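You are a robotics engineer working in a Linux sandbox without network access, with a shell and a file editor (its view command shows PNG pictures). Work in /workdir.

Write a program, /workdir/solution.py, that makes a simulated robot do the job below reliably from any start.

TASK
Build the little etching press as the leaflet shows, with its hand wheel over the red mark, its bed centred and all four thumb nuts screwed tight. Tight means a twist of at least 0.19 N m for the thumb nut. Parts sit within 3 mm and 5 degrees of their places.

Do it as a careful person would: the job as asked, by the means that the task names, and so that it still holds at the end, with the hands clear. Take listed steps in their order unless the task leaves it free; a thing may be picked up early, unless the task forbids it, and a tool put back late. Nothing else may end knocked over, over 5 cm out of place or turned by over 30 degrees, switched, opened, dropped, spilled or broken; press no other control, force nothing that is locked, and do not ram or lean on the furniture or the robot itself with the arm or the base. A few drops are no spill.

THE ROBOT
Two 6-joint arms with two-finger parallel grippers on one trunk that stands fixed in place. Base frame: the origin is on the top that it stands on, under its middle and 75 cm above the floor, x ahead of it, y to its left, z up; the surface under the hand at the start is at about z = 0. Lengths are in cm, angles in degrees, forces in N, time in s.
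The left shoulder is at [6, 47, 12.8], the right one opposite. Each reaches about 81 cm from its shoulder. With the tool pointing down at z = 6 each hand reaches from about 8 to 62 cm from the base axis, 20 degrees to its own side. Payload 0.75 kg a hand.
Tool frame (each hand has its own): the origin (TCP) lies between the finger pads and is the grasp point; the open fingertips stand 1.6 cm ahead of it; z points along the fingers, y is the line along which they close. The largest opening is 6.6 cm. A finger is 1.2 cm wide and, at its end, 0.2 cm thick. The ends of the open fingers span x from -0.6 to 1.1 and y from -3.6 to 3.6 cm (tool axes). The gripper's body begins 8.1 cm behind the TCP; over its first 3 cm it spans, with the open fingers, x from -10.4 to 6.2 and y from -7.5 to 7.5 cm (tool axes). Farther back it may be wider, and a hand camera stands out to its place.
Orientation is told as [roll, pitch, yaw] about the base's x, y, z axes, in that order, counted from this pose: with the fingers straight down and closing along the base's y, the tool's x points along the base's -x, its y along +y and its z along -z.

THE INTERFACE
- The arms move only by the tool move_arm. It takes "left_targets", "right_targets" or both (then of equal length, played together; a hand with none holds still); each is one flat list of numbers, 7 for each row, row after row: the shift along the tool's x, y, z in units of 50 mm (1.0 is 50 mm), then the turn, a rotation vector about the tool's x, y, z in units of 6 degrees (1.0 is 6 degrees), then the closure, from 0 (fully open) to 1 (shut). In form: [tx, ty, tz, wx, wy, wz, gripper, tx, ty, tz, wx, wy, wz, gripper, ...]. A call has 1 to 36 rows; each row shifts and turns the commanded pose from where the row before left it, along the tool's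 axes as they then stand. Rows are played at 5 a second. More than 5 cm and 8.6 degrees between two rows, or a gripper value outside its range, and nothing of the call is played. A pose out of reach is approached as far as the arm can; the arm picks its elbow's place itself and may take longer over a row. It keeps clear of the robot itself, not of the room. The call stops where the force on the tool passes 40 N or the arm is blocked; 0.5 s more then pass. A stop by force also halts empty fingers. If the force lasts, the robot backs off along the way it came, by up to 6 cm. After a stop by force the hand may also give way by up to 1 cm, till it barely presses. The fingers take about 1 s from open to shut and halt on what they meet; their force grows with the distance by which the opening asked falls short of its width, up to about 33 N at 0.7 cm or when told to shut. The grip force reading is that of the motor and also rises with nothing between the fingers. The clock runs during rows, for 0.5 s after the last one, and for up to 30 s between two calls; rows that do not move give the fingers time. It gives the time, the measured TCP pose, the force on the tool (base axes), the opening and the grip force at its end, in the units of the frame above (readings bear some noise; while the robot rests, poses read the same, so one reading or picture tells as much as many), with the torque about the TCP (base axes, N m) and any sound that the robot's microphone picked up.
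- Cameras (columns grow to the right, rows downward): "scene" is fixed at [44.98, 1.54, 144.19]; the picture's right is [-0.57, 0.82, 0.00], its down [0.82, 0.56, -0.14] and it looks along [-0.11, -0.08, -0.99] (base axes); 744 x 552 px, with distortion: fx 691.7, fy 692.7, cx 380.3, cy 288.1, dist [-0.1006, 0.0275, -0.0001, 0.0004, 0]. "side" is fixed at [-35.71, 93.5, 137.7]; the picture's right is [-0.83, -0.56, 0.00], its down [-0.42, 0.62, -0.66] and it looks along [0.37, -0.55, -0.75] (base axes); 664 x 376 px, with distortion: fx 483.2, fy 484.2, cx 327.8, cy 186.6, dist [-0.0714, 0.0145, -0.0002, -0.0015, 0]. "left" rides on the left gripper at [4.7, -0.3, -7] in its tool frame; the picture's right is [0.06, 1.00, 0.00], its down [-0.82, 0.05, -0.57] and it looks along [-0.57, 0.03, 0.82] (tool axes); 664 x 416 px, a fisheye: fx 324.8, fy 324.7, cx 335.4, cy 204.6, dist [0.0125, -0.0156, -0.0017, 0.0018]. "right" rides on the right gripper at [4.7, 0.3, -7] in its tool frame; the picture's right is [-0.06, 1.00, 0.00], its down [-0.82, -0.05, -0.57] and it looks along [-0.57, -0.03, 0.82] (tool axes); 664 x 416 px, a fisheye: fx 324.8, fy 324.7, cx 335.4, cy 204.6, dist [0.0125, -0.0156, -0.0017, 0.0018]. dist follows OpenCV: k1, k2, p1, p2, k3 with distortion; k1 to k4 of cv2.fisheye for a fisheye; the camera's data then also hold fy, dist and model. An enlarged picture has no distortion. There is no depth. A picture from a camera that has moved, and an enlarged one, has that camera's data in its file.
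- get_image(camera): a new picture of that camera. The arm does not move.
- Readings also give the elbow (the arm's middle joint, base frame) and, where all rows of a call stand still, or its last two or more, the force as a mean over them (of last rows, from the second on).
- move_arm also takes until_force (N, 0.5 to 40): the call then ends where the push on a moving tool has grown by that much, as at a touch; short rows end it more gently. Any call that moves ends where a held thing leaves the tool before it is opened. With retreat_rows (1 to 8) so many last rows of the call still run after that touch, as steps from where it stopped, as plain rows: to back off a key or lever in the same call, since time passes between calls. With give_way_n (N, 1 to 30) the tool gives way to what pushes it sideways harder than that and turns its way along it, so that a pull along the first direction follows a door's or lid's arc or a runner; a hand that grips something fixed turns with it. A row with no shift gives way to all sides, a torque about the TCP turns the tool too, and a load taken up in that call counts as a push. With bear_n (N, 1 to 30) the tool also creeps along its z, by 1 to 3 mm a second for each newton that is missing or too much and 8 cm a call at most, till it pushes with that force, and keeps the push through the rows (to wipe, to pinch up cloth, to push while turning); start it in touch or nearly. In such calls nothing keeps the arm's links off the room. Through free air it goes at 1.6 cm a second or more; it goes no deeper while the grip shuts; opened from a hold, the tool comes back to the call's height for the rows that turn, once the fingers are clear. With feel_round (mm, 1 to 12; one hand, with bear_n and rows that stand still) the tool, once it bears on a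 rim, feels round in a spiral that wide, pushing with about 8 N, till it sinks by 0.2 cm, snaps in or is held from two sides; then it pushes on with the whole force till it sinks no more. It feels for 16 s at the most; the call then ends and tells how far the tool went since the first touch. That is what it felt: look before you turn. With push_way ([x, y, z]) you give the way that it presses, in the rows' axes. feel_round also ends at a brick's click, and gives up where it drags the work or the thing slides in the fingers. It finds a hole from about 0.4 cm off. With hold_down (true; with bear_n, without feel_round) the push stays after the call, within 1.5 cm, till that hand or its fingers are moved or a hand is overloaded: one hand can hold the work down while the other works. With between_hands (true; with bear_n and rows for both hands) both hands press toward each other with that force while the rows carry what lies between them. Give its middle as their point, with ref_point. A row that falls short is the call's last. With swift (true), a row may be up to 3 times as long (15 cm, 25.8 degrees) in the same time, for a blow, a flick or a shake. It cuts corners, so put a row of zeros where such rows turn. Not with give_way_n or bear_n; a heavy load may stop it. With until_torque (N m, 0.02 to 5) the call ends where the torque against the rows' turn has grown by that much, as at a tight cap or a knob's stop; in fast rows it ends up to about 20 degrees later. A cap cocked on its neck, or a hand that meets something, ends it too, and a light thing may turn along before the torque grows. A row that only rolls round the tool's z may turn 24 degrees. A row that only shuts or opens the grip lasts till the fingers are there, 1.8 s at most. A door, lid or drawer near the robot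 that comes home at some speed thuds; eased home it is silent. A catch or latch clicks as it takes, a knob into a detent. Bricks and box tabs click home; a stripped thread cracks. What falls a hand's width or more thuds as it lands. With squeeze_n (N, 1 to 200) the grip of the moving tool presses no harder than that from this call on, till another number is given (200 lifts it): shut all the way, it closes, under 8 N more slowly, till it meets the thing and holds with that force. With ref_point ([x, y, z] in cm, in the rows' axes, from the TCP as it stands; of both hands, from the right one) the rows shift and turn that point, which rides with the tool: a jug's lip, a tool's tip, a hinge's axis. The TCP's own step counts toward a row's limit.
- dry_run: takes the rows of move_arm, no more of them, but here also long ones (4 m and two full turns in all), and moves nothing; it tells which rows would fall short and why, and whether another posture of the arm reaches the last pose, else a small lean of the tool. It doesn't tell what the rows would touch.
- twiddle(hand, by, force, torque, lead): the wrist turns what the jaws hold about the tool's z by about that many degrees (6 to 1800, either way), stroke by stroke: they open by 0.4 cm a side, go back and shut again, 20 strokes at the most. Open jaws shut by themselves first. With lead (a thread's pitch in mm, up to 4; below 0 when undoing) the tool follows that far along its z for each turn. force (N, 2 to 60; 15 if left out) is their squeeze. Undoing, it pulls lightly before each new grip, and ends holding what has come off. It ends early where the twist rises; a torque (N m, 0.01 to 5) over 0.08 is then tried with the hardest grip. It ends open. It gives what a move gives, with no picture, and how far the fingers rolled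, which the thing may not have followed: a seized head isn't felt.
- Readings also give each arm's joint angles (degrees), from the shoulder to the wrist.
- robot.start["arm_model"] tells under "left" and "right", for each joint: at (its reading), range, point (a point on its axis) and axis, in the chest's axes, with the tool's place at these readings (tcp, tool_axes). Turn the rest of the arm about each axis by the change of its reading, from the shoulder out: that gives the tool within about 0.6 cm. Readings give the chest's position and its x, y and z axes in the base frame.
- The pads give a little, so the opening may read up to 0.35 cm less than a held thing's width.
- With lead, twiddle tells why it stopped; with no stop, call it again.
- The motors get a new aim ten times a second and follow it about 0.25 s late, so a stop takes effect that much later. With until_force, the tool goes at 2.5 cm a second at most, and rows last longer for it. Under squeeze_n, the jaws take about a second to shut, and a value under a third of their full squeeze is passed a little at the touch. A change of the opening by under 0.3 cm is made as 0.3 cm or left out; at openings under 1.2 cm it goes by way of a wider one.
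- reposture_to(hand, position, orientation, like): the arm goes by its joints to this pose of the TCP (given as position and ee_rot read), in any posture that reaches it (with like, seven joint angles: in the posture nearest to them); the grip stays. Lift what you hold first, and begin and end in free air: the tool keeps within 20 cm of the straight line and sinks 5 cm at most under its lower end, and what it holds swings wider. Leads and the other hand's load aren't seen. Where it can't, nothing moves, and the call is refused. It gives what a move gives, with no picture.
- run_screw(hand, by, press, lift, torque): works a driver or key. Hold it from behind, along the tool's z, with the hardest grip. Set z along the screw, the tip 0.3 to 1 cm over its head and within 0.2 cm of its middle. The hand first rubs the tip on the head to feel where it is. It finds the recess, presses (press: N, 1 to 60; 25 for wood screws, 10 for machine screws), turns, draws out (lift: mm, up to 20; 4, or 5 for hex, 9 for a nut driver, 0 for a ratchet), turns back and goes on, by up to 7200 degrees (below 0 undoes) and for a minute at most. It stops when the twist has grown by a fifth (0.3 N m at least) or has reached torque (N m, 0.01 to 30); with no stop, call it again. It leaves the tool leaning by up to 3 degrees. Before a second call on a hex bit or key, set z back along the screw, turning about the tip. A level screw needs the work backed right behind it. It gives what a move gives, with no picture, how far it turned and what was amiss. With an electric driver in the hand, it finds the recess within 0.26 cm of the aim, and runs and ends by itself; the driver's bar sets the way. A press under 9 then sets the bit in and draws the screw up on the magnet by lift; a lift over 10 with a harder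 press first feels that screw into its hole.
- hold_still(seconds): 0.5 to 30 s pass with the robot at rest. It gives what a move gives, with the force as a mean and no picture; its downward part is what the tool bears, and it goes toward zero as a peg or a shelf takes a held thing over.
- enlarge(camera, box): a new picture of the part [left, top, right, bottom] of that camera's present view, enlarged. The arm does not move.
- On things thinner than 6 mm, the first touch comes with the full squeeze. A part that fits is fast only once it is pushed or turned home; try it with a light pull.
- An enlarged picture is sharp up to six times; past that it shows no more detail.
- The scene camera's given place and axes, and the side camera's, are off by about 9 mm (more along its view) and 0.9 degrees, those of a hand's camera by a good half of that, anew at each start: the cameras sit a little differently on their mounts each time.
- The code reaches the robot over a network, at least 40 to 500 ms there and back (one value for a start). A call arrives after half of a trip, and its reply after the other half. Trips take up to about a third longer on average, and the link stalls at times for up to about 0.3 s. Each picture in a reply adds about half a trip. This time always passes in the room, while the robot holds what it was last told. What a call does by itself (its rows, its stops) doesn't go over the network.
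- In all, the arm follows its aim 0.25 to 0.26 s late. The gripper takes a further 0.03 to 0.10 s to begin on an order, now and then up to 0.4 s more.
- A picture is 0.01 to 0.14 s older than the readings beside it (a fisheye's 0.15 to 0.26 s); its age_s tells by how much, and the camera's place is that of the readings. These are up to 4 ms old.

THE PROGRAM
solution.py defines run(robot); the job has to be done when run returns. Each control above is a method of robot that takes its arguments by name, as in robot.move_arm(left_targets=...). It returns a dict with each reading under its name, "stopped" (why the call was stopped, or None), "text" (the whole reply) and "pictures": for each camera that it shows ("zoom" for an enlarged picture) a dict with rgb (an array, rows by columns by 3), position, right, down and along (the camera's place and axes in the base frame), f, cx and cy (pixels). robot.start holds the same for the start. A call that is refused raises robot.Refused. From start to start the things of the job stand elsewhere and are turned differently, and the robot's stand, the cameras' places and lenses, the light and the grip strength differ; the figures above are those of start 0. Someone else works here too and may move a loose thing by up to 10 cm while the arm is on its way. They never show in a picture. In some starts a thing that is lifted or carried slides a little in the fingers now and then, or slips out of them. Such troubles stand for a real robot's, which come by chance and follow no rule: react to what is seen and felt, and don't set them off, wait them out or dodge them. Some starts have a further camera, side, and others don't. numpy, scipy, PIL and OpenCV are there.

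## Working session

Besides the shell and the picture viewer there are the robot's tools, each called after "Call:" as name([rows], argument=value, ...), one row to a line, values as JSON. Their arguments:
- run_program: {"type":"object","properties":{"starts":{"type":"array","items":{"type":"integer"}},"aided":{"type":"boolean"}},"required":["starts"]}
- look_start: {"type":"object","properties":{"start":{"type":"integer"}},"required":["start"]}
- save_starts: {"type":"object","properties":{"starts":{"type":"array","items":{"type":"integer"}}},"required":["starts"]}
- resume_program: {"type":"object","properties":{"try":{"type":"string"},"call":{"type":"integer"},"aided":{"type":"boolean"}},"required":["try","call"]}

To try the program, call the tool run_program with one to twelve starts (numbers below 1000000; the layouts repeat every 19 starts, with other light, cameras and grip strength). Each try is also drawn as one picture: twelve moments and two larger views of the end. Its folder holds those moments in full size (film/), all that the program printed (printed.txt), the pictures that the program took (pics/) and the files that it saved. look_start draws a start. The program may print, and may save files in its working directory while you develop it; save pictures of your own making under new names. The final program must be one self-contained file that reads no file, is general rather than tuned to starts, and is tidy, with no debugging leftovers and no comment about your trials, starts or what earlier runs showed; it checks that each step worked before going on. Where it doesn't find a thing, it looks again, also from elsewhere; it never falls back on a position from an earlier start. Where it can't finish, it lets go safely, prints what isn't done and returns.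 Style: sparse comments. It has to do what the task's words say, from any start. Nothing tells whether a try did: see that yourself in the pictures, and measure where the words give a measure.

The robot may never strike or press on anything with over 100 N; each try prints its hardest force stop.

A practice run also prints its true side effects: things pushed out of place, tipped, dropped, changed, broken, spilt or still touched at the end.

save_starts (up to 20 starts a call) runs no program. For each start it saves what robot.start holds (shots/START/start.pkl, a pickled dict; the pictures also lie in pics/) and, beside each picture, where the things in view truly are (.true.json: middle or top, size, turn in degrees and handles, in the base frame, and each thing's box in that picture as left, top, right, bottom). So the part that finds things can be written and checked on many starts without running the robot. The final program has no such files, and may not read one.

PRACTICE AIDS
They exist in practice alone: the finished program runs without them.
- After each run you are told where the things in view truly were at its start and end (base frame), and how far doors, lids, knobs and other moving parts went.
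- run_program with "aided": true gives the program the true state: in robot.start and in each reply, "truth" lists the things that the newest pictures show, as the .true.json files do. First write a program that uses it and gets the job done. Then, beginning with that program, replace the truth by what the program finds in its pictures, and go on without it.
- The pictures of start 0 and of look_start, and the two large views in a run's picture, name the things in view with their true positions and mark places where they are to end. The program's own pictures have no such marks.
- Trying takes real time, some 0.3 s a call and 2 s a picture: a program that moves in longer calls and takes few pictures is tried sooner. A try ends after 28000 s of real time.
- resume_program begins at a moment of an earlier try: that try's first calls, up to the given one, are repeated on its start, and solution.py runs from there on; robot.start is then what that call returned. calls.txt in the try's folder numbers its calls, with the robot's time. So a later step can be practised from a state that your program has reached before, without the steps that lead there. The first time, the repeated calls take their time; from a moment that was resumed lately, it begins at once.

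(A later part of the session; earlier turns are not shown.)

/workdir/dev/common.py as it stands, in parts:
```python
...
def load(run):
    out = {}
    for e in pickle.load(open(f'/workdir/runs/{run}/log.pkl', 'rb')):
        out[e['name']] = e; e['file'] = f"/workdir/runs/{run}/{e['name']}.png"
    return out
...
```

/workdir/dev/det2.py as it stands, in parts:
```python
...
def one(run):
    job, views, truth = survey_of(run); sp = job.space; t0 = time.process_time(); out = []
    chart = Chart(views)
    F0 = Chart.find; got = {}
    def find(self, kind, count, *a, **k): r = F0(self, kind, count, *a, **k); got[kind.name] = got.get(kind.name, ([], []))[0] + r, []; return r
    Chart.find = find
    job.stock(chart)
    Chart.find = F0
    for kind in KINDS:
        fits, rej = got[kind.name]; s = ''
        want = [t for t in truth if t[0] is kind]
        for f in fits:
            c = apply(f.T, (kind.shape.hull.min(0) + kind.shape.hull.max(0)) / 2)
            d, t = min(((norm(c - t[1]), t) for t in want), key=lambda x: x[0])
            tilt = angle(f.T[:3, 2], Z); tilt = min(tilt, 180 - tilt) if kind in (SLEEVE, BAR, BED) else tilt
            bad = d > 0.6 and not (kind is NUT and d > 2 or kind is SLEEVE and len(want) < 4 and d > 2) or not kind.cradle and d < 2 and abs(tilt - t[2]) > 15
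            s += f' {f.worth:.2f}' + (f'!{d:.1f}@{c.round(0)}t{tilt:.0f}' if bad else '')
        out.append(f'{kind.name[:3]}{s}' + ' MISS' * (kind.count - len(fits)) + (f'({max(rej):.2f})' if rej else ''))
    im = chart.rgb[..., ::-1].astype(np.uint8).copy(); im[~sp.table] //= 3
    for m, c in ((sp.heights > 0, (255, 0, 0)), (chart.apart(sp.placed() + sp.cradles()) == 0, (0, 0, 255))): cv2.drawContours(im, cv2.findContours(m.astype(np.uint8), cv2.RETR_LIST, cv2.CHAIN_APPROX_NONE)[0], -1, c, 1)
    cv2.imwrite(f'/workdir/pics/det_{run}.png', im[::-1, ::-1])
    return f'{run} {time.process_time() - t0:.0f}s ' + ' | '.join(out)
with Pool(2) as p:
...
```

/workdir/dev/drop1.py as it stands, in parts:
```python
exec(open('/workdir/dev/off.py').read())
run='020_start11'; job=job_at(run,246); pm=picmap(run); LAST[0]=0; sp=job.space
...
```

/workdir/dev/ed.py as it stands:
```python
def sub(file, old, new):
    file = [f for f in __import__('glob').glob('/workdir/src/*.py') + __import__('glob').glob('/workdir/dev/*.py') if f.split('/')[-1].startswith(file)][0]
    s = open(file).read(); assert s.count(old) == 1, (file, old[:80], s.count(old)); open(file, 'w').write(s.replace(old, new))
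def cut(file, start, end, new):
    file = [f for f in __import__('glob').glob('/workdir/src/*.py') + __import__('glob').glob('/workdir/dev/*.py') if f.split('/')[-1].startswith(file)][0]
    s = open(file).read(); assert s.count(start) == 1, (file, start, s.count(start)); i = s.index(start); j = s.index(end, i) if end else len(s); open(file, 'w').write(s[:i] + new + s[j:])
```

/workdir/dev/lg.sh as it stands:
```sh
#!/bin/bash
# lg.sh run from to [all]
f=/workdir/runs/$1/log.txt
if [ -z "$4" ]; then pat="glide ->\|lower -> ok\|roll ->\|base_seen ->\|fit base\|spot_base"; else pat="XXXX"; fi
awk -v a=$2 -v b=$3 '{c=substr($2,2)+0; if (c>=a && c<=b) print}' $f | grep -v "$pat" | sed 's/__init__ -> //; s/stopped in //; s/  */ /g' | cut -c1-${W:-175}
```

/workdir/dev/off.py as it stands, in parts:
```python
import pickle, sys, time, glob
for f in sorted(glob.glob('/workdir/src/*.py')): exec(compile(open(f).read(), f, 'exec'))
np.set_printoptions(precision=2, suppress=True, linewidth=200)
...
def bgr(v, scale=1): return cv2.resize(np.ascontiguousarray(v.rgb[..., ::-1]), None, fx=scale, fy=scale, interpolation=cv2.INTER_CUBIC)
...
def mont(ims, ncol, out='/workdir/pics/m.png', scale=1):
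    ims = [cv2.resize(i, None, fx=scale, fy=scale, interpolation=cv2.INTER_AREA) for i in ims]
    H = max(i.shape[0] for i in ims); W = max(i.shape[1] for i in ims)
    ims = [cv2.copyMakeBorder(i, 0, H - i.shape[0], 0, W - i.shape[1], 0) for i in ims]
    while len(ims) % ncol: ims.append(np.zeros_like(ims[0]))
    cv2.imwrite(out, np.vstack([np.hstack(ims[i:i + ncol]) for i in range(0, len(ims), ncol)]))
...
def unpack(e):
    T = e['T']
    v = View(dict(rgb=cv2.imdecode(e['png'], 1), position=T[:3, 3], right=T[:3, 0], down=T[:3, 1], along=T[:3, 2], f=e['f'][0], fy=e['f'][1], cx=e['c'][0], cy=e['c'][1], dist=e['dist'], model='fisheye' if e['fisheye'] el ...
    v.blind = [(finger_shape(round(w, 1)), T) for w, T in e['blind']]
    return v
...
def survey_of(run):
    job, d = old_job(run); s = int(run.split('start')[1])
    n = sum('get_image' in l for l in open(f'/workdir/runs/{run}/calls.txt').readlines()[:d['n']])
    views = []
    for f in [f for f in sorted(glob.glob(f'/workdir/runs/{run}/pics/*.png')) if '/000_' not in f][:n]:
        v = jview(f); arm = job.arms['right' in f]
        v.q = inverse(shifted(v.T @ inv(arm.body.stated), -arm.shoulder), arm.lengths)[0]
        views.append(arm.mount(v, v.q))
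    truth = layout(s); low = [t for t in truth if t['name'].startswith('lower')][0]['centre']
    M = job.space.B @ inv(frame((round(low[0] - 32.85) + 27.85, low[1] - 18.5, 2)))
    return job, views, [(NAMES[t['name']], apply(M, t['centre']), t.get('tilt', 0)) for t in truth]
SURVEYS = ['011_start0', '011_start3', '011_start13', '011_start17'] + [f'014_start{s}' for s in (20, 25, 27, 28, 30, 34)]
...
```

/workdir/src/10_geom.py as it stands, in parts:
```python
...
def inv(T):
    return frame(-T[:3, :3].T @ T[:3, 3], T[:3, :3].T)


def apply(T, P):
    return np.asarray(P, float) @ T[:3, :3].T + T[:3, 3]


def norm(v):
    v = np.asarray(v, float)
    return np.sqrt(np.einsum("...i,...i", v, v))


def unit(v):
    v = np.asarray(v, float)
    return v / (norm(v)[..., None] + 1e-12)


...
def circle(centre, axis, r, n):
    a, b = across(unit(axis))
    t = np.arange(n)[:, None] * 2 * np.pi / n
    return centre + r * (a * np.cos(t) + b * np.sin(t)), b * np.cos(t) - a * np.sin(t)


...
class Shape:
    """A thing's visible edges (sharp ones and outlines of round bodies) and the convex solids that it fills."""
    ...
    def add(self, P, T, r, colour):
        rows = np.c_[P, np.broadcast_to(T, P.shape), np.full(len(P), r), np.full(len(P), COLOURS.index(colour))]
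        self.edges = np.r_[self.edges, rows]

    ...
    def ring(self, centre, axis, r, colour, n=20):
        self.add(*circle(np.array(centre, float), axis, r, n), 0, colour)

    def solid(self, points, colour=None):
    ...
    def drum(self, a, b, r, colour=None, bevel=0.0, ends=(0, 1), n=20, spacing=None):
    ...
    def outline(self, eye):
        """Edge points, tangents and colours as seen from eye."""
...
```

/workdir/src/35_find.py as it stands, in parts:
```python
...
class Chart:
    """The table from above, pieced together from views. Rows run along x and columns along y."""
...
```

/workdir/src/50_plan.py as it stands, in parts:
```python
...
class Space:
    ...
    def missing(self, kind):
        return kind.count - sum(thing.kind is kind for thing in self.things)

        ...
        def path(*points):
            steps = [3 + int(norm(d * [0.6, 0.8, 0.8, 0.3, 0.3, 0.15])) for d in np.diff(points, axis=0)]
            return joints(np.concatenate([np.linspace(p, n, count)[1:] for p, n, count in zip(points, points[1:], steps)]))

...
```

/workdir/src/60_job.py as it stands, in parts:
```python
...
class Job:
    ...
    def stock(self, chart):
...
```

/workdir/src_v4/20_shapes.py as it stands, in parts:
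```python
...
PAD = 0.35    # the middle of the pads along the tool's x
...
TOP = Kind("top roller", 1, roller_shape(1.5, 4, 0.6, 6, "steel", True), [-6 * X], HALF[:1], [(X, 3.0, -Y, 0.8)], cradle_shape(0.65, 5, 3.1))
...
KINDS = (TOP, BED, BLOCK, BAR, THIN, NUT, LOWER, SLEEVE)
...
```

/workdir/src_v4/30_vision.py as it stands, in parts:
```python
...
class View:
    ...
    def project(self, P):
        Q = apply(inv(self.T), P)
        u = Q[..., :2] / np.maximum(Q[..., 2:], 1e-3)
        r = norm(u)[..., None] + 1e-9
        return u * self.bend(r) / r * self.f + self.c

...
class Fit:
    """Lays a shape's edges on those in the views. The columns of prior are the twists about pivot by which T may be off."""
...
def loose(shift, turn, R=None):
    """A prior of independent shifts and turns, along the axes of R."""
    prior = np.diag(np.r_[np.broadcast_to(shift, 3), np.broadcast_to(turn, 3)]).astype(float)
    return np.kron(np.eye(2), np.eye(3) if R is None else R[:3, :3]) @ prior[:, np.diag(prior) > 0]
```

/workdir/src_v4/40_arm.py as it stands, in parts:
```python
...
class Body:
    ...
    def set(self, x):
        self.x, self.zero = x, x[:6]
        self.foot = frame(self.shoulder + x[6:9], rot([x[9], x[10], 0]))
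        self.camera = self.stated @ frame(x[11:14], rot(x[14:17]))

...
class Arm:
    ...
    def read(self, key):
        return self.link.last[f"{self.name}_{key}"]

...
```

```bash
cd /workdir; cat > dev/det3.py <<'E'
exec(open('/workdir/dev/off.py').read())
from multiprocessing import Pool
def one(run):
    job, views, truth = survey_of(run); sp = job.space; t0 = time.process_time(); out = []
    chart = Chart(views); F0 = Chart.find; got = {}
    def find(self, kind, count, *a, **k):
        r = F0(self, kind, count, *a, **k); got[kind.name] = got.get(kind.name, []) + [(f, 'f' * bool(a[4:] and a[4])) for f in r]; return r
    Chart.find = find
    def dist(kind, T):
        c = apply(T, (kind.shape.hull.min(0) + kind.shape.hull.max(0)) / 2); want = [t for t in truth if t[0] is kind]
        return min(norm(c - t[1]) for t in want), len(want) < kind.count
    looks = []
    job.sides = lambda p: [None]
    def rec(arm, thing, d):
        dd, unknown = dist(thing.kind, thing.T); looks.append(thing.kind.name[:3]); return dd < 1.2 or unknown
    job.recognise = rec
    job.stock(chart); Chart.find = F0
    for kind in KINDS:
        s = ''
        for f, tag in got[kind.name]:
            d, unknown = dist(kind, f.T)
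            s += f' {tag}{f.worth:.2f}'.replace('0.', '.') + ('?' if d > 2 and unknown else f'!{d:.1f}@{f.T[:2, 3].round(0)}' if d > 0.7 else '')
        out.append(f'{kind.name[:3]}{s}' + ' MISS' * sp.missing(kind))
    return f'{run} {time.process_time() - t0:.0f}s ' + '|'.join(out) + f' looks {len(looks)}'
runs = sys.argv[1:] or [os.path.basename(r) for r in sorted(glob.glob('/workdir/runs/020_*') + glob.glob('/workdir/runs/018_*'))] + ['017_start17', '017_start13'] + SURVEYS[4:]
with Pool(2) as p:
    for line in p.imap(one, runs): print(line, flush=True)
E
timeout 570 python3 dev/det3.py | sed 's/  */ /g; s/\. / /g; s/\.\]/]/g'
```

```text
multiprocessing.pool.RemoteTraceback: 
"""
Traceback (most recent call last):
  File "/workdir/dev/det3.py", line 4, in one
    job, views, truth = survey_of(run); sp = job.space; t0 = time.process_time(); out = []
                        ~~~~~~~~~^^^^^
  File "<string>", line 57, in survey_of
  File "/workdir/src/40_arm.py", line 239, in mount
    view.T = self.body.poses(q)[0] @ self.body.camera
             ~~~~~~~~~~~~~~~^^^
  File "/workdir/src/40_arm.py", line 69, in poses
    return self.foot @ forward(Q + self.zero, self.lengths)
                       ~~~~~~~^^^^^^^^^^^^^^^^^^^^^^^^^^^^^
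  File "/workdir/src/40_arm.py", line 12, in forward
    hand = fore * Rotation.from_euler("XYX", Q[:, 3:], degrees=True)
           ~~~~~^~~~~~~~~~~~~~~~~~~~~~~~~~~~~~~~~~~~~~~~~~~~~~~~~~~~
  File "scipy/spatial/transform/_rotation.pyx", line 2692, in scipy.spatial.transform._rotation.Rotation.__mul__
  File "scipy/spatial/transform/_rotation.pyx", line 870, in scipy.spatial.transform._rotation.Rotation.__init__
ValueError: Found zero norm quaternions in `quat`.
"""

The above exception was the direct cause of the following exception:

Traceback (most recent call last):
  File "/workdir/dev/det3.py", line 27, in <module>
    for line in p.imap(one, runs): print(line, flush=True)
                ~~~~~~^^^^^^^^^^^
ValueError: Found zero norm quaternions in `quat`.
```

```bash
cd /workdir; python3 - <<'E'
exec(open('/workdir/dev/ed.py').read())
sub('off', "for f in [f for f in sorted(glob.glob(f'/workdir/runs/{run}/pics/*.png')) if '/000_' not in f][:n]:", "for f in [f for f in sorted(glob.glob(f'/workdir/runs/{run}/pics/*.png'), key=lambda f: int(os.path.basename(f).split('_')[0])) if '/000_' not in f][:n]:")
E
timeout 570 python3 dev/det3.py | sed 's/  */ /g; s/\. / /g; s/\.\]/]/g'
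```

```text
018_start0 62s top .57|bed .70|bea .59 .58 .53 .45|bri .57 .56|thi .65 .65|thu .60? .57? .56 .55?|low .52|sle .61 .57 .52 .52 looks 1
018_start1 72s top .57|bed .74 .28!54.7@[ 5 26]|bea .74 .73 .58 .43|bri .68 .67|thi .72 .71|thu .71? .70? .70? .67|low .46 .54|sle .57 .56 .55 .53 .28!24.7@[36 7] looks 1
018_start13 67s top .56|bed .86|bea .74 .66 .64 .55|bri .73 .71|thi .74 .74|thu .64 .61? .60? .58?|low .64|sle .57 .54 .50 .50 .32!38.0@[16 16] .30!1.6@[ 14 -38] looks 0
018_start17 101s top .49 .29!1.2@[ 39 -34]|bed .78|bea .75 .72 .66 .59|bri .78 .66|thi .71 .71|thu .65 .62? .56? .44?|low .53|sle .55 .53 .49 .45 .35!24.4@[23 -8] .31!66.0@[23 34] f.39!66.8@[25 35] f.36!71.0@[28 39] f.36!14.2@[ 30 -53] f.35!47.9@[37 17] looks 4
018_start2 76s top .60|bed .66!5.8@[ 28 -14]|bea .73 .73 .71 .60|bri .69 .68 .33!19.7@[37 18] .30!12.1@[39 39]|thi .73 .73|thu .64? .62 .55? .55?|low .60|sle .54 .54 .50 .44 .36!83.9@[ 0 57] .29!48.8@[23 25] f.39!39.1@[37 21] f.33!55.4@[30 36] looks 2
018_start3 82s top .50|bed .70|bea .63 .63 .57 .56|bri .61 .61 .29!17.4@[36 19]|thi .69 .64|thu .68? .67? .66? .52|low .54|sle .64 .56 .55 .40 .31!8.4@[ 41 -36] .30!39.0@[35 40] f.36!10.3@[ 39 -34] looks 1
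018_start4 71s top .47 .41|bed .75 .33!40.4@[23 19]|bea .60 .55 .51 .48|bri .68 .66 .29!6.1@[21 22]|thi .66 .65|thu .68? .62? .56? .50|low .55|sle .63 .59 .58 .51 .28!38.6@[30 35] .28!37.4@[26 35] looks 2
018_start5 64s top .57|bed .64|bea .73 .71 .60 .56|bri .77 .70|thi .74 .73|thu .71? .65 .61? .61?|low .64|sle .68 .65 .64 .56 .34!32.8@[48 3] .31!14.1@[ 40 -43] looks 0
018_start6 84s top .53|bed .73|bea .72 .71 .68 .62|bri .72 .67 .31!1.5@[29 35]|thi .73 .71|thu .60? .58? .58? .55|low .55|sle .63 .52 .50 .49 .35!7.2@[ 24 -16] .32!5.7@[ 24 -18] f.43!11.2@[ 40 -37] f.37!7.4@[ 28 -35] f.34!8.9@[ 28 -50] looks 1
018_start9 66s top .58|bed .76|bea .73 .65 .63 .61|bri .71 .69|thi .74 .74|thu .66? .65? .63? .59|low .61|sle .65 .65 .65 .56 .35!22.3@[25 -2] looks 0
020_start10 84s top .58|bed .58|bea .68 .66 .53 .46|bri .72 .68|thi .72 .70|thu .66 .63? .60? .58?|low .52|sle .52 .51 .49 .47 f.62!56.9@[28 50] f.35!20.8@[ 38 -37] looks 4
020_start11 86s top .52|bed .69|bea .63 .60 .59 .57|bri .66 .65|thi .68 .65|thu .62? .57? .56? .48|low .59|sle .63 .46 .45 .44 .28!27.2@[2 1] .28!13.2@[23 14] f.34!15.8@[38 16] f.34!34.0@[33 37] f.32!17.3@[ 38 -43] f.28!23.6@[25 26] f.28!23.4@[49 15] looks 4
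020_start12 57s top .53|bed .78|bea .69 .65 .63 .61|bri .68 .66|thi .72 .69|thu .74? .73? .67? .64|low .59|sle .66 .65 .62 .61 .36!25.9@[23 0] .32!11.0@[ 22 -18] looks 0
020_start21 54s top .59|bed .53|bea .65 .62 .60 .53|bri .67 .61|thi .73 .72|thu .78? .66? .63? .60|low .57|sle .70 .69 .65 .53 .37!57.4@[30 39] .32!58.2@[28 39] looks 0
```

```bash
cd /workdir; sed 's|/workdir/src/\*.py|/workdir/src_v4/*.py|' dev/off.py > /tmp/off4.py; sed "s|/workdir/dev/off.py|/tmp/off4.py|" dev/det2.py > /tmp/det2.py; timeout 500 python3 /tmp/det2.py 020_start10 020_start11 | sed 's/  */ /g'; grep " find " runs/020_start10/log.txt | head -8 | sed 's/\[[^]]*\] yaw[-0-9]* tilt[0-9.]*//g; s/  */ /g'
```

```text
020_start10 58s top 0.58 | bed 0.58 | bea 0.68 0.63 0.52 0.46 | bri 0.72 0.71 | thi 0.72 0.70 | thu 0.66 0.63 0.60 0.58 | low 0.52 | sle 0.52 0.51 0.49 0.47
020_start11 65s top 0.52 | bed 0.69 | bea 0.63 0.61 0.54 0.54 | bri 0.66 0.65 | thi 0.68 0.65 | thu 0.62 0.58 0.55 0.48 | low 0.49 | sle 0.63 0.46 0.46 0.44
 162 c103 find top roller next 0.00 | 0.61 
 162 c103 find bed next 0.28 | 0.85 
 162 c103 find bearing block next 0.34 | 0.67 | 0.66 | 0.63 | 0.54 
 162 c103 find bridge bar next 0.30 | 0.72 | 0.70 
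 162 c103 find thin roller next 0.00 | 0.72 | 0.70 
 162 c103 find thumb nut next 0.00 | 0.67 | 0.67 | 0.66 | 0.62 
 162 c103 find lower roller next 0.20 | 0.62 
 162 c103 find sleeve next 0.57 | 0.68 | 0.62 | 0.61 | 0.54 
```

```bash
cd /workdir; W=150 dev/lg.sh 020_start21 526 582 all | grep -v "fit base\|lower -> ok" | head -64
```

```text
 777 c528 fit top roller+ 0.61 n361 d[ 0.07 -0.02 -0.03 0.3 -0.12 -0.04] s1 all 0.61 0.60
 777 c528 refind -> [ 39.41 -30.4 3.87] yaw-1 tilt0.1 TRUE [ 0.2 -0. 0. ] t90
 777 c528 plan 0.7 right (39.4,-30.4,3.9) l0 e96 r0.00 o4.6 | right (32.6,-1.8,8.7) l0 e40 r0.10 o3.9
 777 c528 pick right (39.4,-30.4,3.9) l0 e96 r0.00 o4.6
 781 c530 glide -> z8.16 miss [-0.01 0.02 0.02 0.01 0.29 -0.16] F[0.4 1.7 0.7]
 782 c531 glide -> z6.66 miss [ 0.19 0.03 0.13 -0.05 -0.13 -0.23] F[-1. -0.4 1.3]
 783 c532 glide -> z4.66 miss [-0.11 0.09 -0.1 -0.08 0.06 0.3 ] F[0.1 0.2 0.9]
 786 c534 glide -> z10.16 miss [ 0.01 0.05 0.12 0.13 -0.18 0.53] F[ 1.2 -0.1 -3.8]
 786 c534 pick -> ok w2.93
 786 c534 plan 0.7 right (32.6,-1.8,8.7) l0 e41 r0.10 o3.9
 791 c538 fit top roller 0.63 n232 d[0.02 0.2 0.13 0.01 0.02 0.02] s-2 all 0.63
 791 c538 inspect -> True held [1.65 0.02 0.68] w2.93
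 791 c538 base_seen -> [ 0.02 -0.03 0. -0.08 -0.07 0.02]
 791 c538 plan 0.2 right (32.6,-1.8,8.7) l0 e42 r0.10 o3.9
 791 c538 insert right (32.6,-1.8,8.7) l0 e42 r0.10 o3.9
 793 c539 glide -> z11.93 miss [-0.24 -0.12 -0.28 -0.36 0.5 0.32] F[ 3.6 5.8 -1.8]
 794 c540 glide -> z11.93 miss [ 0.03 0.03 -0.09 -0.39 -0.02 -0.31] F[ 3.5 5.9 -1.8]
 795 c541 glide -> z10.58 miss [ 0.02 -0.17 -0.63 -0.28 0.19 0.06] F[ 0.2 -0.4 5.1]
 795 c541 lower -> CAUGHT
 797 c542 glide -> z17.26 miss [-0.22 -0.09 0.29 0.38 -0.37 0.26] F[-3.4 -5.2 -4.7]
 797 c542 insert -> BLOCKED
 797 c542 plan 2.7 right (32.6,-1.8,8.7) l0 e42 r0.10 o3.9
 799 c546 fit top roller 0.69 n228 d[ 0.01 0.06 -0.02 -4.06 0.03 -0.47] s-3 all 0.69
 799 c546 inspect -> True held [1.71 0.03 0.7 ] w2.93
 799 c546 base_seen -> [ 0.02 -0.02 -0.01 -0.04 -0.06 0.05]
 799 c546 plan 2.7 right (32.6,-1.8,8.7) l4 e48 r0.10 o3.9
 799 c546 insert right (32.6,-1.8,8.7) l4 e48 r0.10 o3.9
 801 c547 glide -> z11.82 miss [ 0.37 0.1 0.05 -0.09 -0.03 -0.25] F[ 2.8 5.1 -1.9]
 802 c548 glide -> z11.82 miss [ 0. -0.01 -0.08 -0.38 0.08 -0.04] F[-1.7 -3.2 -4.1]
 804 c549 glide -> z10.47 miss [ 0.03 -0.07 -0.65 -0.59 -0.02 0.01] F[-0.9 -0.6 4.3]
 804 c549 lower -> CAUGHT
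 806 c550 glide -> z17.16 miss [-0.03 -0.08 0.16 0.26 -0.06 -0.03] F[-2.5 -4.7 -3.4]
 806 c550 insert -> BLOCKED
 806 c550 plan 4.8 right (14.0,0.0,1.9) l2 e71 r0.00 o3.9 | right (14.0,0.0,1.9) l3 e73 r0.00 o3.9 | right (32.6,-1.8,8.7) l9 e50 r0.10 o3.9
 810 c554 fit top roller 0.66 n221 d[ 0.05 -0.08 -0.18 -4.99 -2.92 -0. ] s-2 all 0.66
 810 c554 inspect -> True held [1.62 0.03 0.88] w2.93
 810 c554 plan 4.8 right (14.0,0.0,1.9) l4 e76 r0.00 o3.9 | right (14.0,0.0,1.9) l3 e73 r0.00 o3.9 | right (32.6,-1.8,8.7) l9 e50 r0.10 o3.9
 810 c554 put_down right (14.0,0.0,1.9) l4 e76 r0.00 o3.9
 811 c555 glide -> z5.12 miss [ 0.21 -0.02 -0.1 -0.01 0.11 0.09] F[ 1. 5.2 -3.5]
 813 c556 glide -> z3.62 miss [ 0.03 -0.06 -0.08 -0.23 -0.17 0.02] F[-0.7 1.2 -1.1]
 814 c557 glide -> z2.57 miss [-0. -0.03 -0.19 -0.1 -0.01 -0.11] F[ 0.4 -2.1 8.5]
 814 c557 release 
 817 c559 glide -> z7.72 miss [ 0.09 -0.1 -0.24 -0.12 0.16 0.22] F[-0.8 -1.4 -1.8]
 817 c559 plan 1.2 right (14.0,0.0,2.0) l3 e73 r0.00 o4.6 | right (32.6,-1.8,8.7) l9 e50 r0.10 o3.9
 825 c564 fit top roller 0.59 n222 d[ 0.06 -0.08 -0.21 -0.44 -0.25 -0.02] s1 all 0.59 0.59
 825 c564 refind -> [14.07 -0.07 1.81] yaw30 tilt6.6 TRUE [ 0. -0.3 0.1] t84
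 825 c564 plan 0.8 right (14.1,-0.1,1.8) l2 e72 r0.00 o4.6 | right (32.6,-1.8,8.7) l9 e50 r0.10 o3.9
 825 c564 pick right (14.1,-0.1,1.8) l2 e72 r0.00 o4.6
 828 c566 glide -> z6.24 miss [-0.02 0.18 0.1 -0.08 -0.29 0.23] F[0.7 0.6 2. ]
 829 c567 glide -> z6.24 miss [-0.12 -0.06 -0.04 0.27 0.13 0.27] F[-0.7 -3.6 0.2]
 830 c568 glide -> z4.74 miss [ 0.08 0.09 0.06 -0.14 0.22 -0.19] F[0.3 0.7 0.8]
 832 c569 glide -> z2.74 miss [ 0.08 -0.05 0.05 0.13 -0.13 -0.38] F[0.2 1.5 0.5]
 835 c571 glide -> z8.24 miss [ 0.11 -0. 0.13 0.33 0.06 -0.27] F[-0.1 -0.3 -4.1]
 835 c571 pick -> ok w2.93
 835 c571 plan 0.8 right (32.6,-1.8,8.7) l9 e50 r0.10 o3.9
 838 c575 fit top roller 0.72 n165 d[-0.01 -0. 0.02 0.33 -0. 0.24] s0 all 0.72
 838 c575 inspect -> True held [-0.58 0.01 0.79] w2.93
 838 c575 base_seen -> [-0.02 0.01 -0.01 0.08 0.07 0.12]
 838 c575 plan 0.3 right (32.6,-1.8,8.7) l9 e50 r0.10 o3.9
 838 c575 insert right (32.6,-1.8,8.7) l9 e50 r0.10 o3.9
 840 c576 glide -> z11.94 miss [ 0.07 -0.02 0.01 -0.2 0.07 -0.34] F[-0.3 1.7 -0.3]
 841 c577 glide -> z11.94 miss [-0.08 0.13 0.04 0.2 0.16 0.19] F[-2.5 -3.4 -3. ]
 842 c578 glide -> z11.94 miss [-0.11 -0.02 -0.04 -0.21 -0.02 0.25] F[-2.5 -3.3 -2.6]
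 843 c579 glide -> z11.94 miss [ 0.02 0.22 0.23 0.68 -0.47 -0.31] F[-1. -2.8 -2. ]
```

```bash
cd /workdir; for r in runs/020* runs/018*; do awk -v r=${r#runs/} '/======== top/{on=1} /======== bridge/{on=0} on&&/fit top roller /{f=$0} on&&/inspect ->/{h=$0} on&&/insert ->/{split(f,a,"fit top roller"); split(h,b,"held"); print r,$2,b[2],a[2],$NF}' $r/log.txt; done | sed 's/  */ /g; s/all [0-9. ]*//' | cut -c1-150; ls runs/020_start21/v0538*; python3 -c "
import cv2; im=cv2.imread('runs/020_start21/v0538_inspect.jpg'); print(im.shape); cv2.imwrite('pics/m.png', im[416:])"
```

```text
020_start10 c547 [1.61 0.03 0.48] w2.94 0.62 n197 d[ 0.03 0.24 0.18 0.03 0.06 -0.07] s-4 BLOCKED
020_start10 c556 [1.67 0.03 0.52] w2.94 0.68 n187 d[ 0. 0.06 -0.04 -4.46 0.04 0.12] s-5 BLOCKED
020_start10 c590 [-0.67 0.01 0.92] w2.94 0.67 n156 d[-0.01 0.02 0.01 0.65 -0.01 0.26] s0 in
020_start12 c527 [1.49 0.01 0.72] w2.94 0.62 n214 d[ 0.01 0.12 0.08 0.12 -0. 0.05] s-2 in
020_start21 c542 [1.65 0.02 0.68] w2.93 0.63 n232 d[0.02 0.2 0.13 0.01 0.02 0.02] s-2 BLOCKED
020_start21 c550 [1.71 0.03 0.7 ] w2.93 0.69 n228 d[ 0.01 0.06 -0.02 -4.06 0.03 -0.47] s-3 BLOCKED
020_start21 c585 [-0.58 0.01 0.79] w2.93 0.72 n165 d[-0.01 -0. 0.02 0.33 -0. 0.24] s0 in
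020_start22 c541 [1.46 0.03 0.68] w2.95 0.62 n239 d[0.02 0.16 0.15 0.15 0.03 0.2 ] s-3 in
020_start32 c544 [1.62 0.02 0.66] w2.94 0.62 n226 d[ 0.02 0.2 0.12 0.11 -0. -0.03] s-3 in
020_start36 c831 [1.57 0.02 0.69] w2.92 0.55 n216 d[0.02 0.17 0.07 0.04 0.02 0.19] s-3 in
020_start44 c522 [1.56 0.03 0.83] w2.92 0.60 n222 d[ 0.03 0.12 0.08 -0.18 0.04 0.13] s-2 in
020_start7 c525 [1.55 0.01 0.89] w2.94 0.62 n188 d[0.01 0.14 0.08 0.07 0. 0.01] s-1 in
020_start8 c575 [1.46 0.03 0.67] w2.94 0.65 n227 d[ 0.02 0.17 0.09 0.11 0.02 -0. ] s-2 in
018_start0 c555 [1.44 0.03 0.67] w2.93 0.62 n211 d[0.03 0.12 0.07 0.15 0.01 0.08] s-1 in
018_start1 c652 [1.5 0.02 0.62] w2.93 0.61 n238 d[ 0.02 0.16 0.1 0.13 0.01 -0.01] s-2 BLOCKED
018_start1 c665 [1.61 0.02 0.52] w2.93 0.63 n238 d[ 0. 0.12 0.1 -0.22 -0. -0.01] s-3 BLOCKED
018_start1 c693 [-0.53 0.02 0.73] w2.93 0.68 n177 d[-0.02 -0.01 -0. 0.22 -0.02 0.15] s1 in
018_start4 c505 [1.41 0.03 0.63] w2.94 0.66 n242 d[ 0.03 0.15 0.08 -0.08 0.03 0.03] s-3 in
018_start5 c531 [1.46 0.02 0.66] w2.94 0.64 n240 d[0.03 0.14 0.05 0.04 0.03 0.34] s-2 BLOCKED
018_start5 c548 [1.46 0.02 0.71] w2.94 0.68 n242 d[-0. 0. -0.05 -3.08 0.07 0.16] s-2 BLOCKED
018_start5 c576 [-0.68 0.02 0.67] w2.94 0.70 n171 d[-0.02 -0.03 -0. 0.33 -0.03 0.15] s0 in
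018_start6 c1500 [1.45 0.01 0.86] w2.93 0.59 n238 d[ 0.01 0.15 0.03 -0.19 0.01 0.02] s-1 in
018_start9 c481 [1.48 0.01 0.81] w2.94 0.62 n209 d[ 0.01 0.12 0.08 -0.07 0.02 0.32] s-1 in
runs/020_start21/v0538_base_seen.jpg
runs/020_start21/v0538_base_seen.pkl
runs/020_start21/v0538_inspect.jpg
runs/020_start21/v0538_inspect.pkl
(1080, 664, 3)
```

View /workdir/pics/m.png

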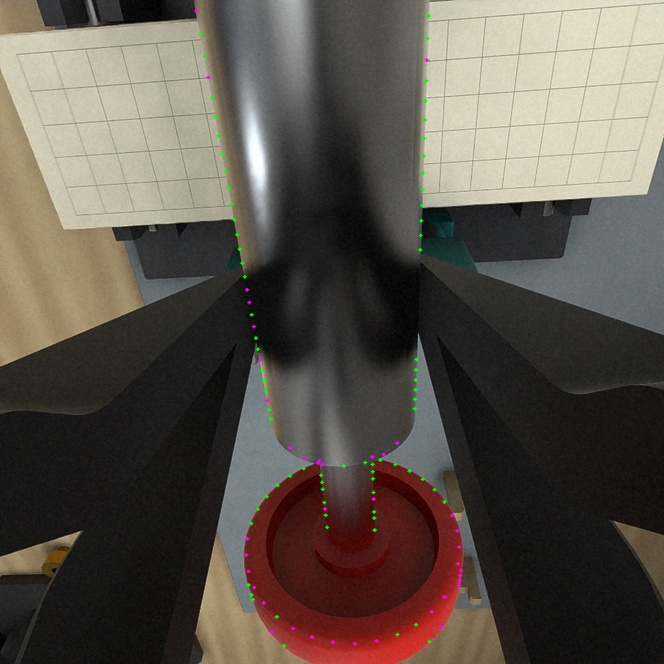

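```bash
cd /workdir; cat > dev/top1.py <<'E'
exec(open('/workdir/dev/off.py').read())
def cases(name, tag):
    for f in sorted(glob.glob(f'/workdir/runs/0[12][780]_*/v*_{tag}.pkl')):
        try: d = pickle.load(open(f, 'rb'))
        except Exception: continue
        for e in d['fits']:
            if e['kind'] == name: yield f, d, e
if __name__ == '__main__':
    ims = []; seen = set()
    for f, d, e in cases('top roller', 'inspect'):
        run = f.split('/')[-2]
        if run in seen or not run.startswith('020'): continue
        seen.add(run); v = unpack(d['views'][1]); T = e['start']
        if len(ims) < 2:
            im = bgr(v, 2); eye = apply(inv(T), v.T[:3, 3])
            P, _, _ = TOP.shape.outline(eye)
            for u in v.project(apply(T, P)): cv2.circle(im, tuple((((u + .5) * 2 - .5) * 16).round().astype(int)), 26, (0, 255, 255), -1, cv2.LINE_AA, 4)
            c = v.project(apply(T, (0, -6.5, 0))).astype(int) * 2; ims.append(cv2.copyMakeBorder(im, 400, 400, 400, 400, 0)[c[1] + 100:c[1] + 800, c[0] + 80:c[0] + 720])
    mont(ims, 2)
E
python3 dev/top1.py
```

```text
(no output)
```

View /workdir/pics/m.png

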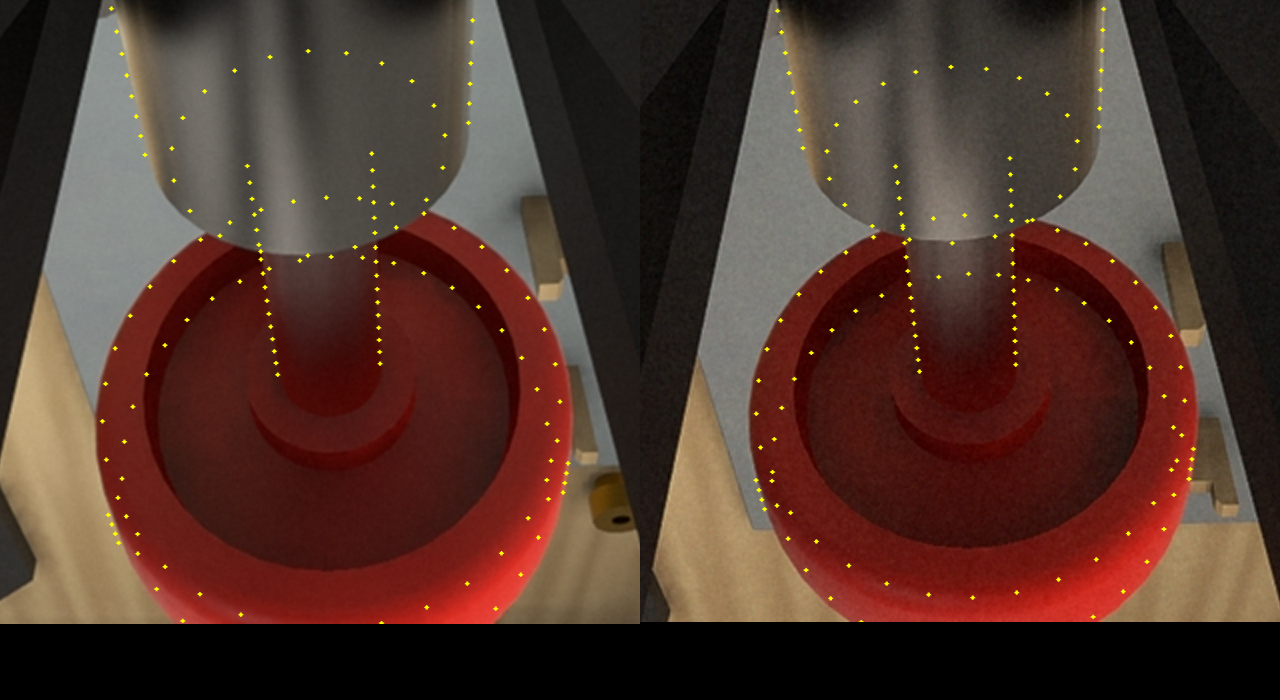

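```bash
cd /workdir; cat > dev/top2.py <<'E'
exec(open('/workdir/dev/top1.py').read().split("if __name__")[0])
def rounded(s, a, b, r, colour, rho, n):
    a, b = np.array(a, float), np.array(b, float); axis = unit(b - a)
    s.solid(np.concatenate([circle(p, axis, q, 12)[0] for p, q in ((a, r - .7 * rho), (a + axis * .7 * rho, r), (b - axis * .7 * rho, r), (b, r - .7 * rho))]), colour)
    s.line(a + axis * rho, b - axis * rho, colour, r)
    for p in (a + axis * rho, b - axis * rho):
        for side in (rho, -rho): s.add(*circle(p, axis, r - rho, n), side, colour)
def shape(r, half, axle, end, colour, rho, wrho=None, dish=None, face=7.9):
    s = Shape()
    if rho: rounded(s, -half * Y, half * Y, r, colour, rho, 20)
    else: s.drum(-half * Y, half * Y, r, colour, 0.2)
    s.drum(half * Y, end * Y, axle, "steel", ends=(1,), n=12)
    s.drum(-half * Y, -(face if wrho is not None else end) * Y, axle, "steel", ends=() if wrho is not None else (1,), n=12)
    if wrho: rounded(s, -face * Y, -9.2 * Y, 2.8, "red", wrho, 36)
    elif wrho == 0: s.drum(-7.9 * Y, -9.2 * Y, 2.8, "red", 0.15, n=36)
    if dish:
        for y in (face, 9.2): s.ring(-y * Y, Y, dish, "red", 30)
    return s
def load(name, tag, n=40):
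    out = []; seen = set()
    for f, d, e in cases(name, tag):
        key = f.split('/')[-2], round((inv(e['start']) @ d['views'][0]['T'])[1, 3] / 6)
        if key in seen or not key[0].startswith(('020', '018')): continue
        seen.add(key); out.append(([unpack(v) for v in d['views']], e))
    return out[:n]
def test(data, variants):
    res = {k: [] for k in variants}
    for views, e in data:
        T = e['start']; tool = views[0].T @ views[0].blind[0][1]; side = np.sign((inv(T) @ views[0].T)[1, 3] + 1)
        for k, s in variants.items():
            f = Fit(views, s, T, loose((0.2, 0.08, 0.2), (1.5, 3, 1.5), tool), apply(tool, (PAD, 0, .9)))
            d = (inv(T) @ f.T)[:3, 3]; res[k].append([side, f.score, f.count, d[1] * side, (f.T - T)[2, 3], f.x[-1] * 4])
    for k, r in res.items():
        r = np.array(r); print(k, *[f'| n{(r[:,0]==sd).sum()} {r[r[:, 0] == sd, 1:].mean(0)} sd{r[r[:, 0] == sd, 3].std():.2f}' for sd in (1, -1) if (r[:, 0] == sd).any()])
if __name__ == '__main__':
    data = load('top roller', 'inspect')
    V = {f'{rho},{wrho},{dish},{face}': shape(1.5, 4, .6, 6, 'steel', rho, wrho, dish, face) for rho, wrho, dish, face in ((0, 0, None, 7.9), (0, .15, None, 7.9), (0, .25, None, 7.9), (0, .35, None, 7.9), (.2, .25, None, 7.9), (.3, .25, None, 7.9), (.3, .25, 2.1, 7.9), (.3, .25, 2.15, 7.9), (.3, .25, 2.2, 7.9), (.3, .25, 2.15, 7.8), (.3, .25, 2.15, 8.0))}
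    test(data, V)
E
timeout 550 python3 dev/top2.py
```

```text
0,0,None,7.9 | n17 [  0.62 219.53   0.14   0.07  -2.35] sd0.07 | n4 [  0.7  167.25   0.01   0.01   0.35] sd0.02
0,0.15,None,7.9 | n17 [  0.68 217.94  -0.12  -0.14   0.15] sd0.06 | n4 [  0.69 167.25   0.01   0.01   0.37] sd0.02
0,0.25,None,7.9 | n17 [  0.7  212.65  -0.04  -0.08  -0.36] sd0.07 | n4 [  0.7  167.25   0.01   0.01   0.35] sd0.02
0,0.35,None,7.9 | n17 [  0.66 213.59   0.05  -0.    -1.23] sd0.06 | n4 [  0.69 167.5    0.01   0.01   0.36] sd0.02
0.2,0.25,None,7.9 | n17 [  0.7  219.41  -0.01  -0.14   0.07] sd0.07 | n4 [  0.67 166.5   -0.    -0.01   0.07] sd0.02
0.3,0.25,None,7.9 | n17 [  0.7  219.12  -0.03  -0.1   -0.23] sd0.06 | n4 [  0.7  163.     0.03   0.05  -0.66] sd0.01
0.3,0.25,2.1,7.9 | n17 [  0.59 273.94  -0.01  -0.08  -0.5 ] sd0.08 | n4 [  0.7  163.25   0.03   0.05  -0.63] sd0.00
0.3,0.25,2.15,7.9 | n17 [  0.64 272.18   0.03  -0.04  -0.9 ] sd0.06 | n4 [  0.7  163.25   0.03   0.05  -0.62] sd0.01
0.3,0.25,2.2,7.9 | n17 [  0.73 272.29  -0.02  -0.1   -0.14] sd0.07 | n4 [  0.7  164.5    0.03   0.05  -0.67] sd0.00
0.3,0.25,2.15,7.8 | n17 [  0.61 271.24   0.    -0.06  -0.96] sd0.09 | n4 [  0.7  163.     0.03   0.05  -0.66] sd0.00
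0.3,0.25,2.15,8.0 | n17 [  0.63 274.     0.08  -0.    -1.29] sd0.07 | n4 [  0.7  163.25   0.03   0.05  -0.62] sd0.00
```

```bash
cd /workdir && ls && wc -l src/*
```

```text
dev
pics
runs
shots
solution.py
src
src_v1
src_v2
src_v3
src_v4
start0
tab.py
  211 src/10_geom.py
  201 src/20_shapes.py
  243 src/30_vision.py
  206 src/35_find.py
  254 src/40_arm.py
  319 src/50_plan.py
  562 src/60_job.py
 1996 total
```

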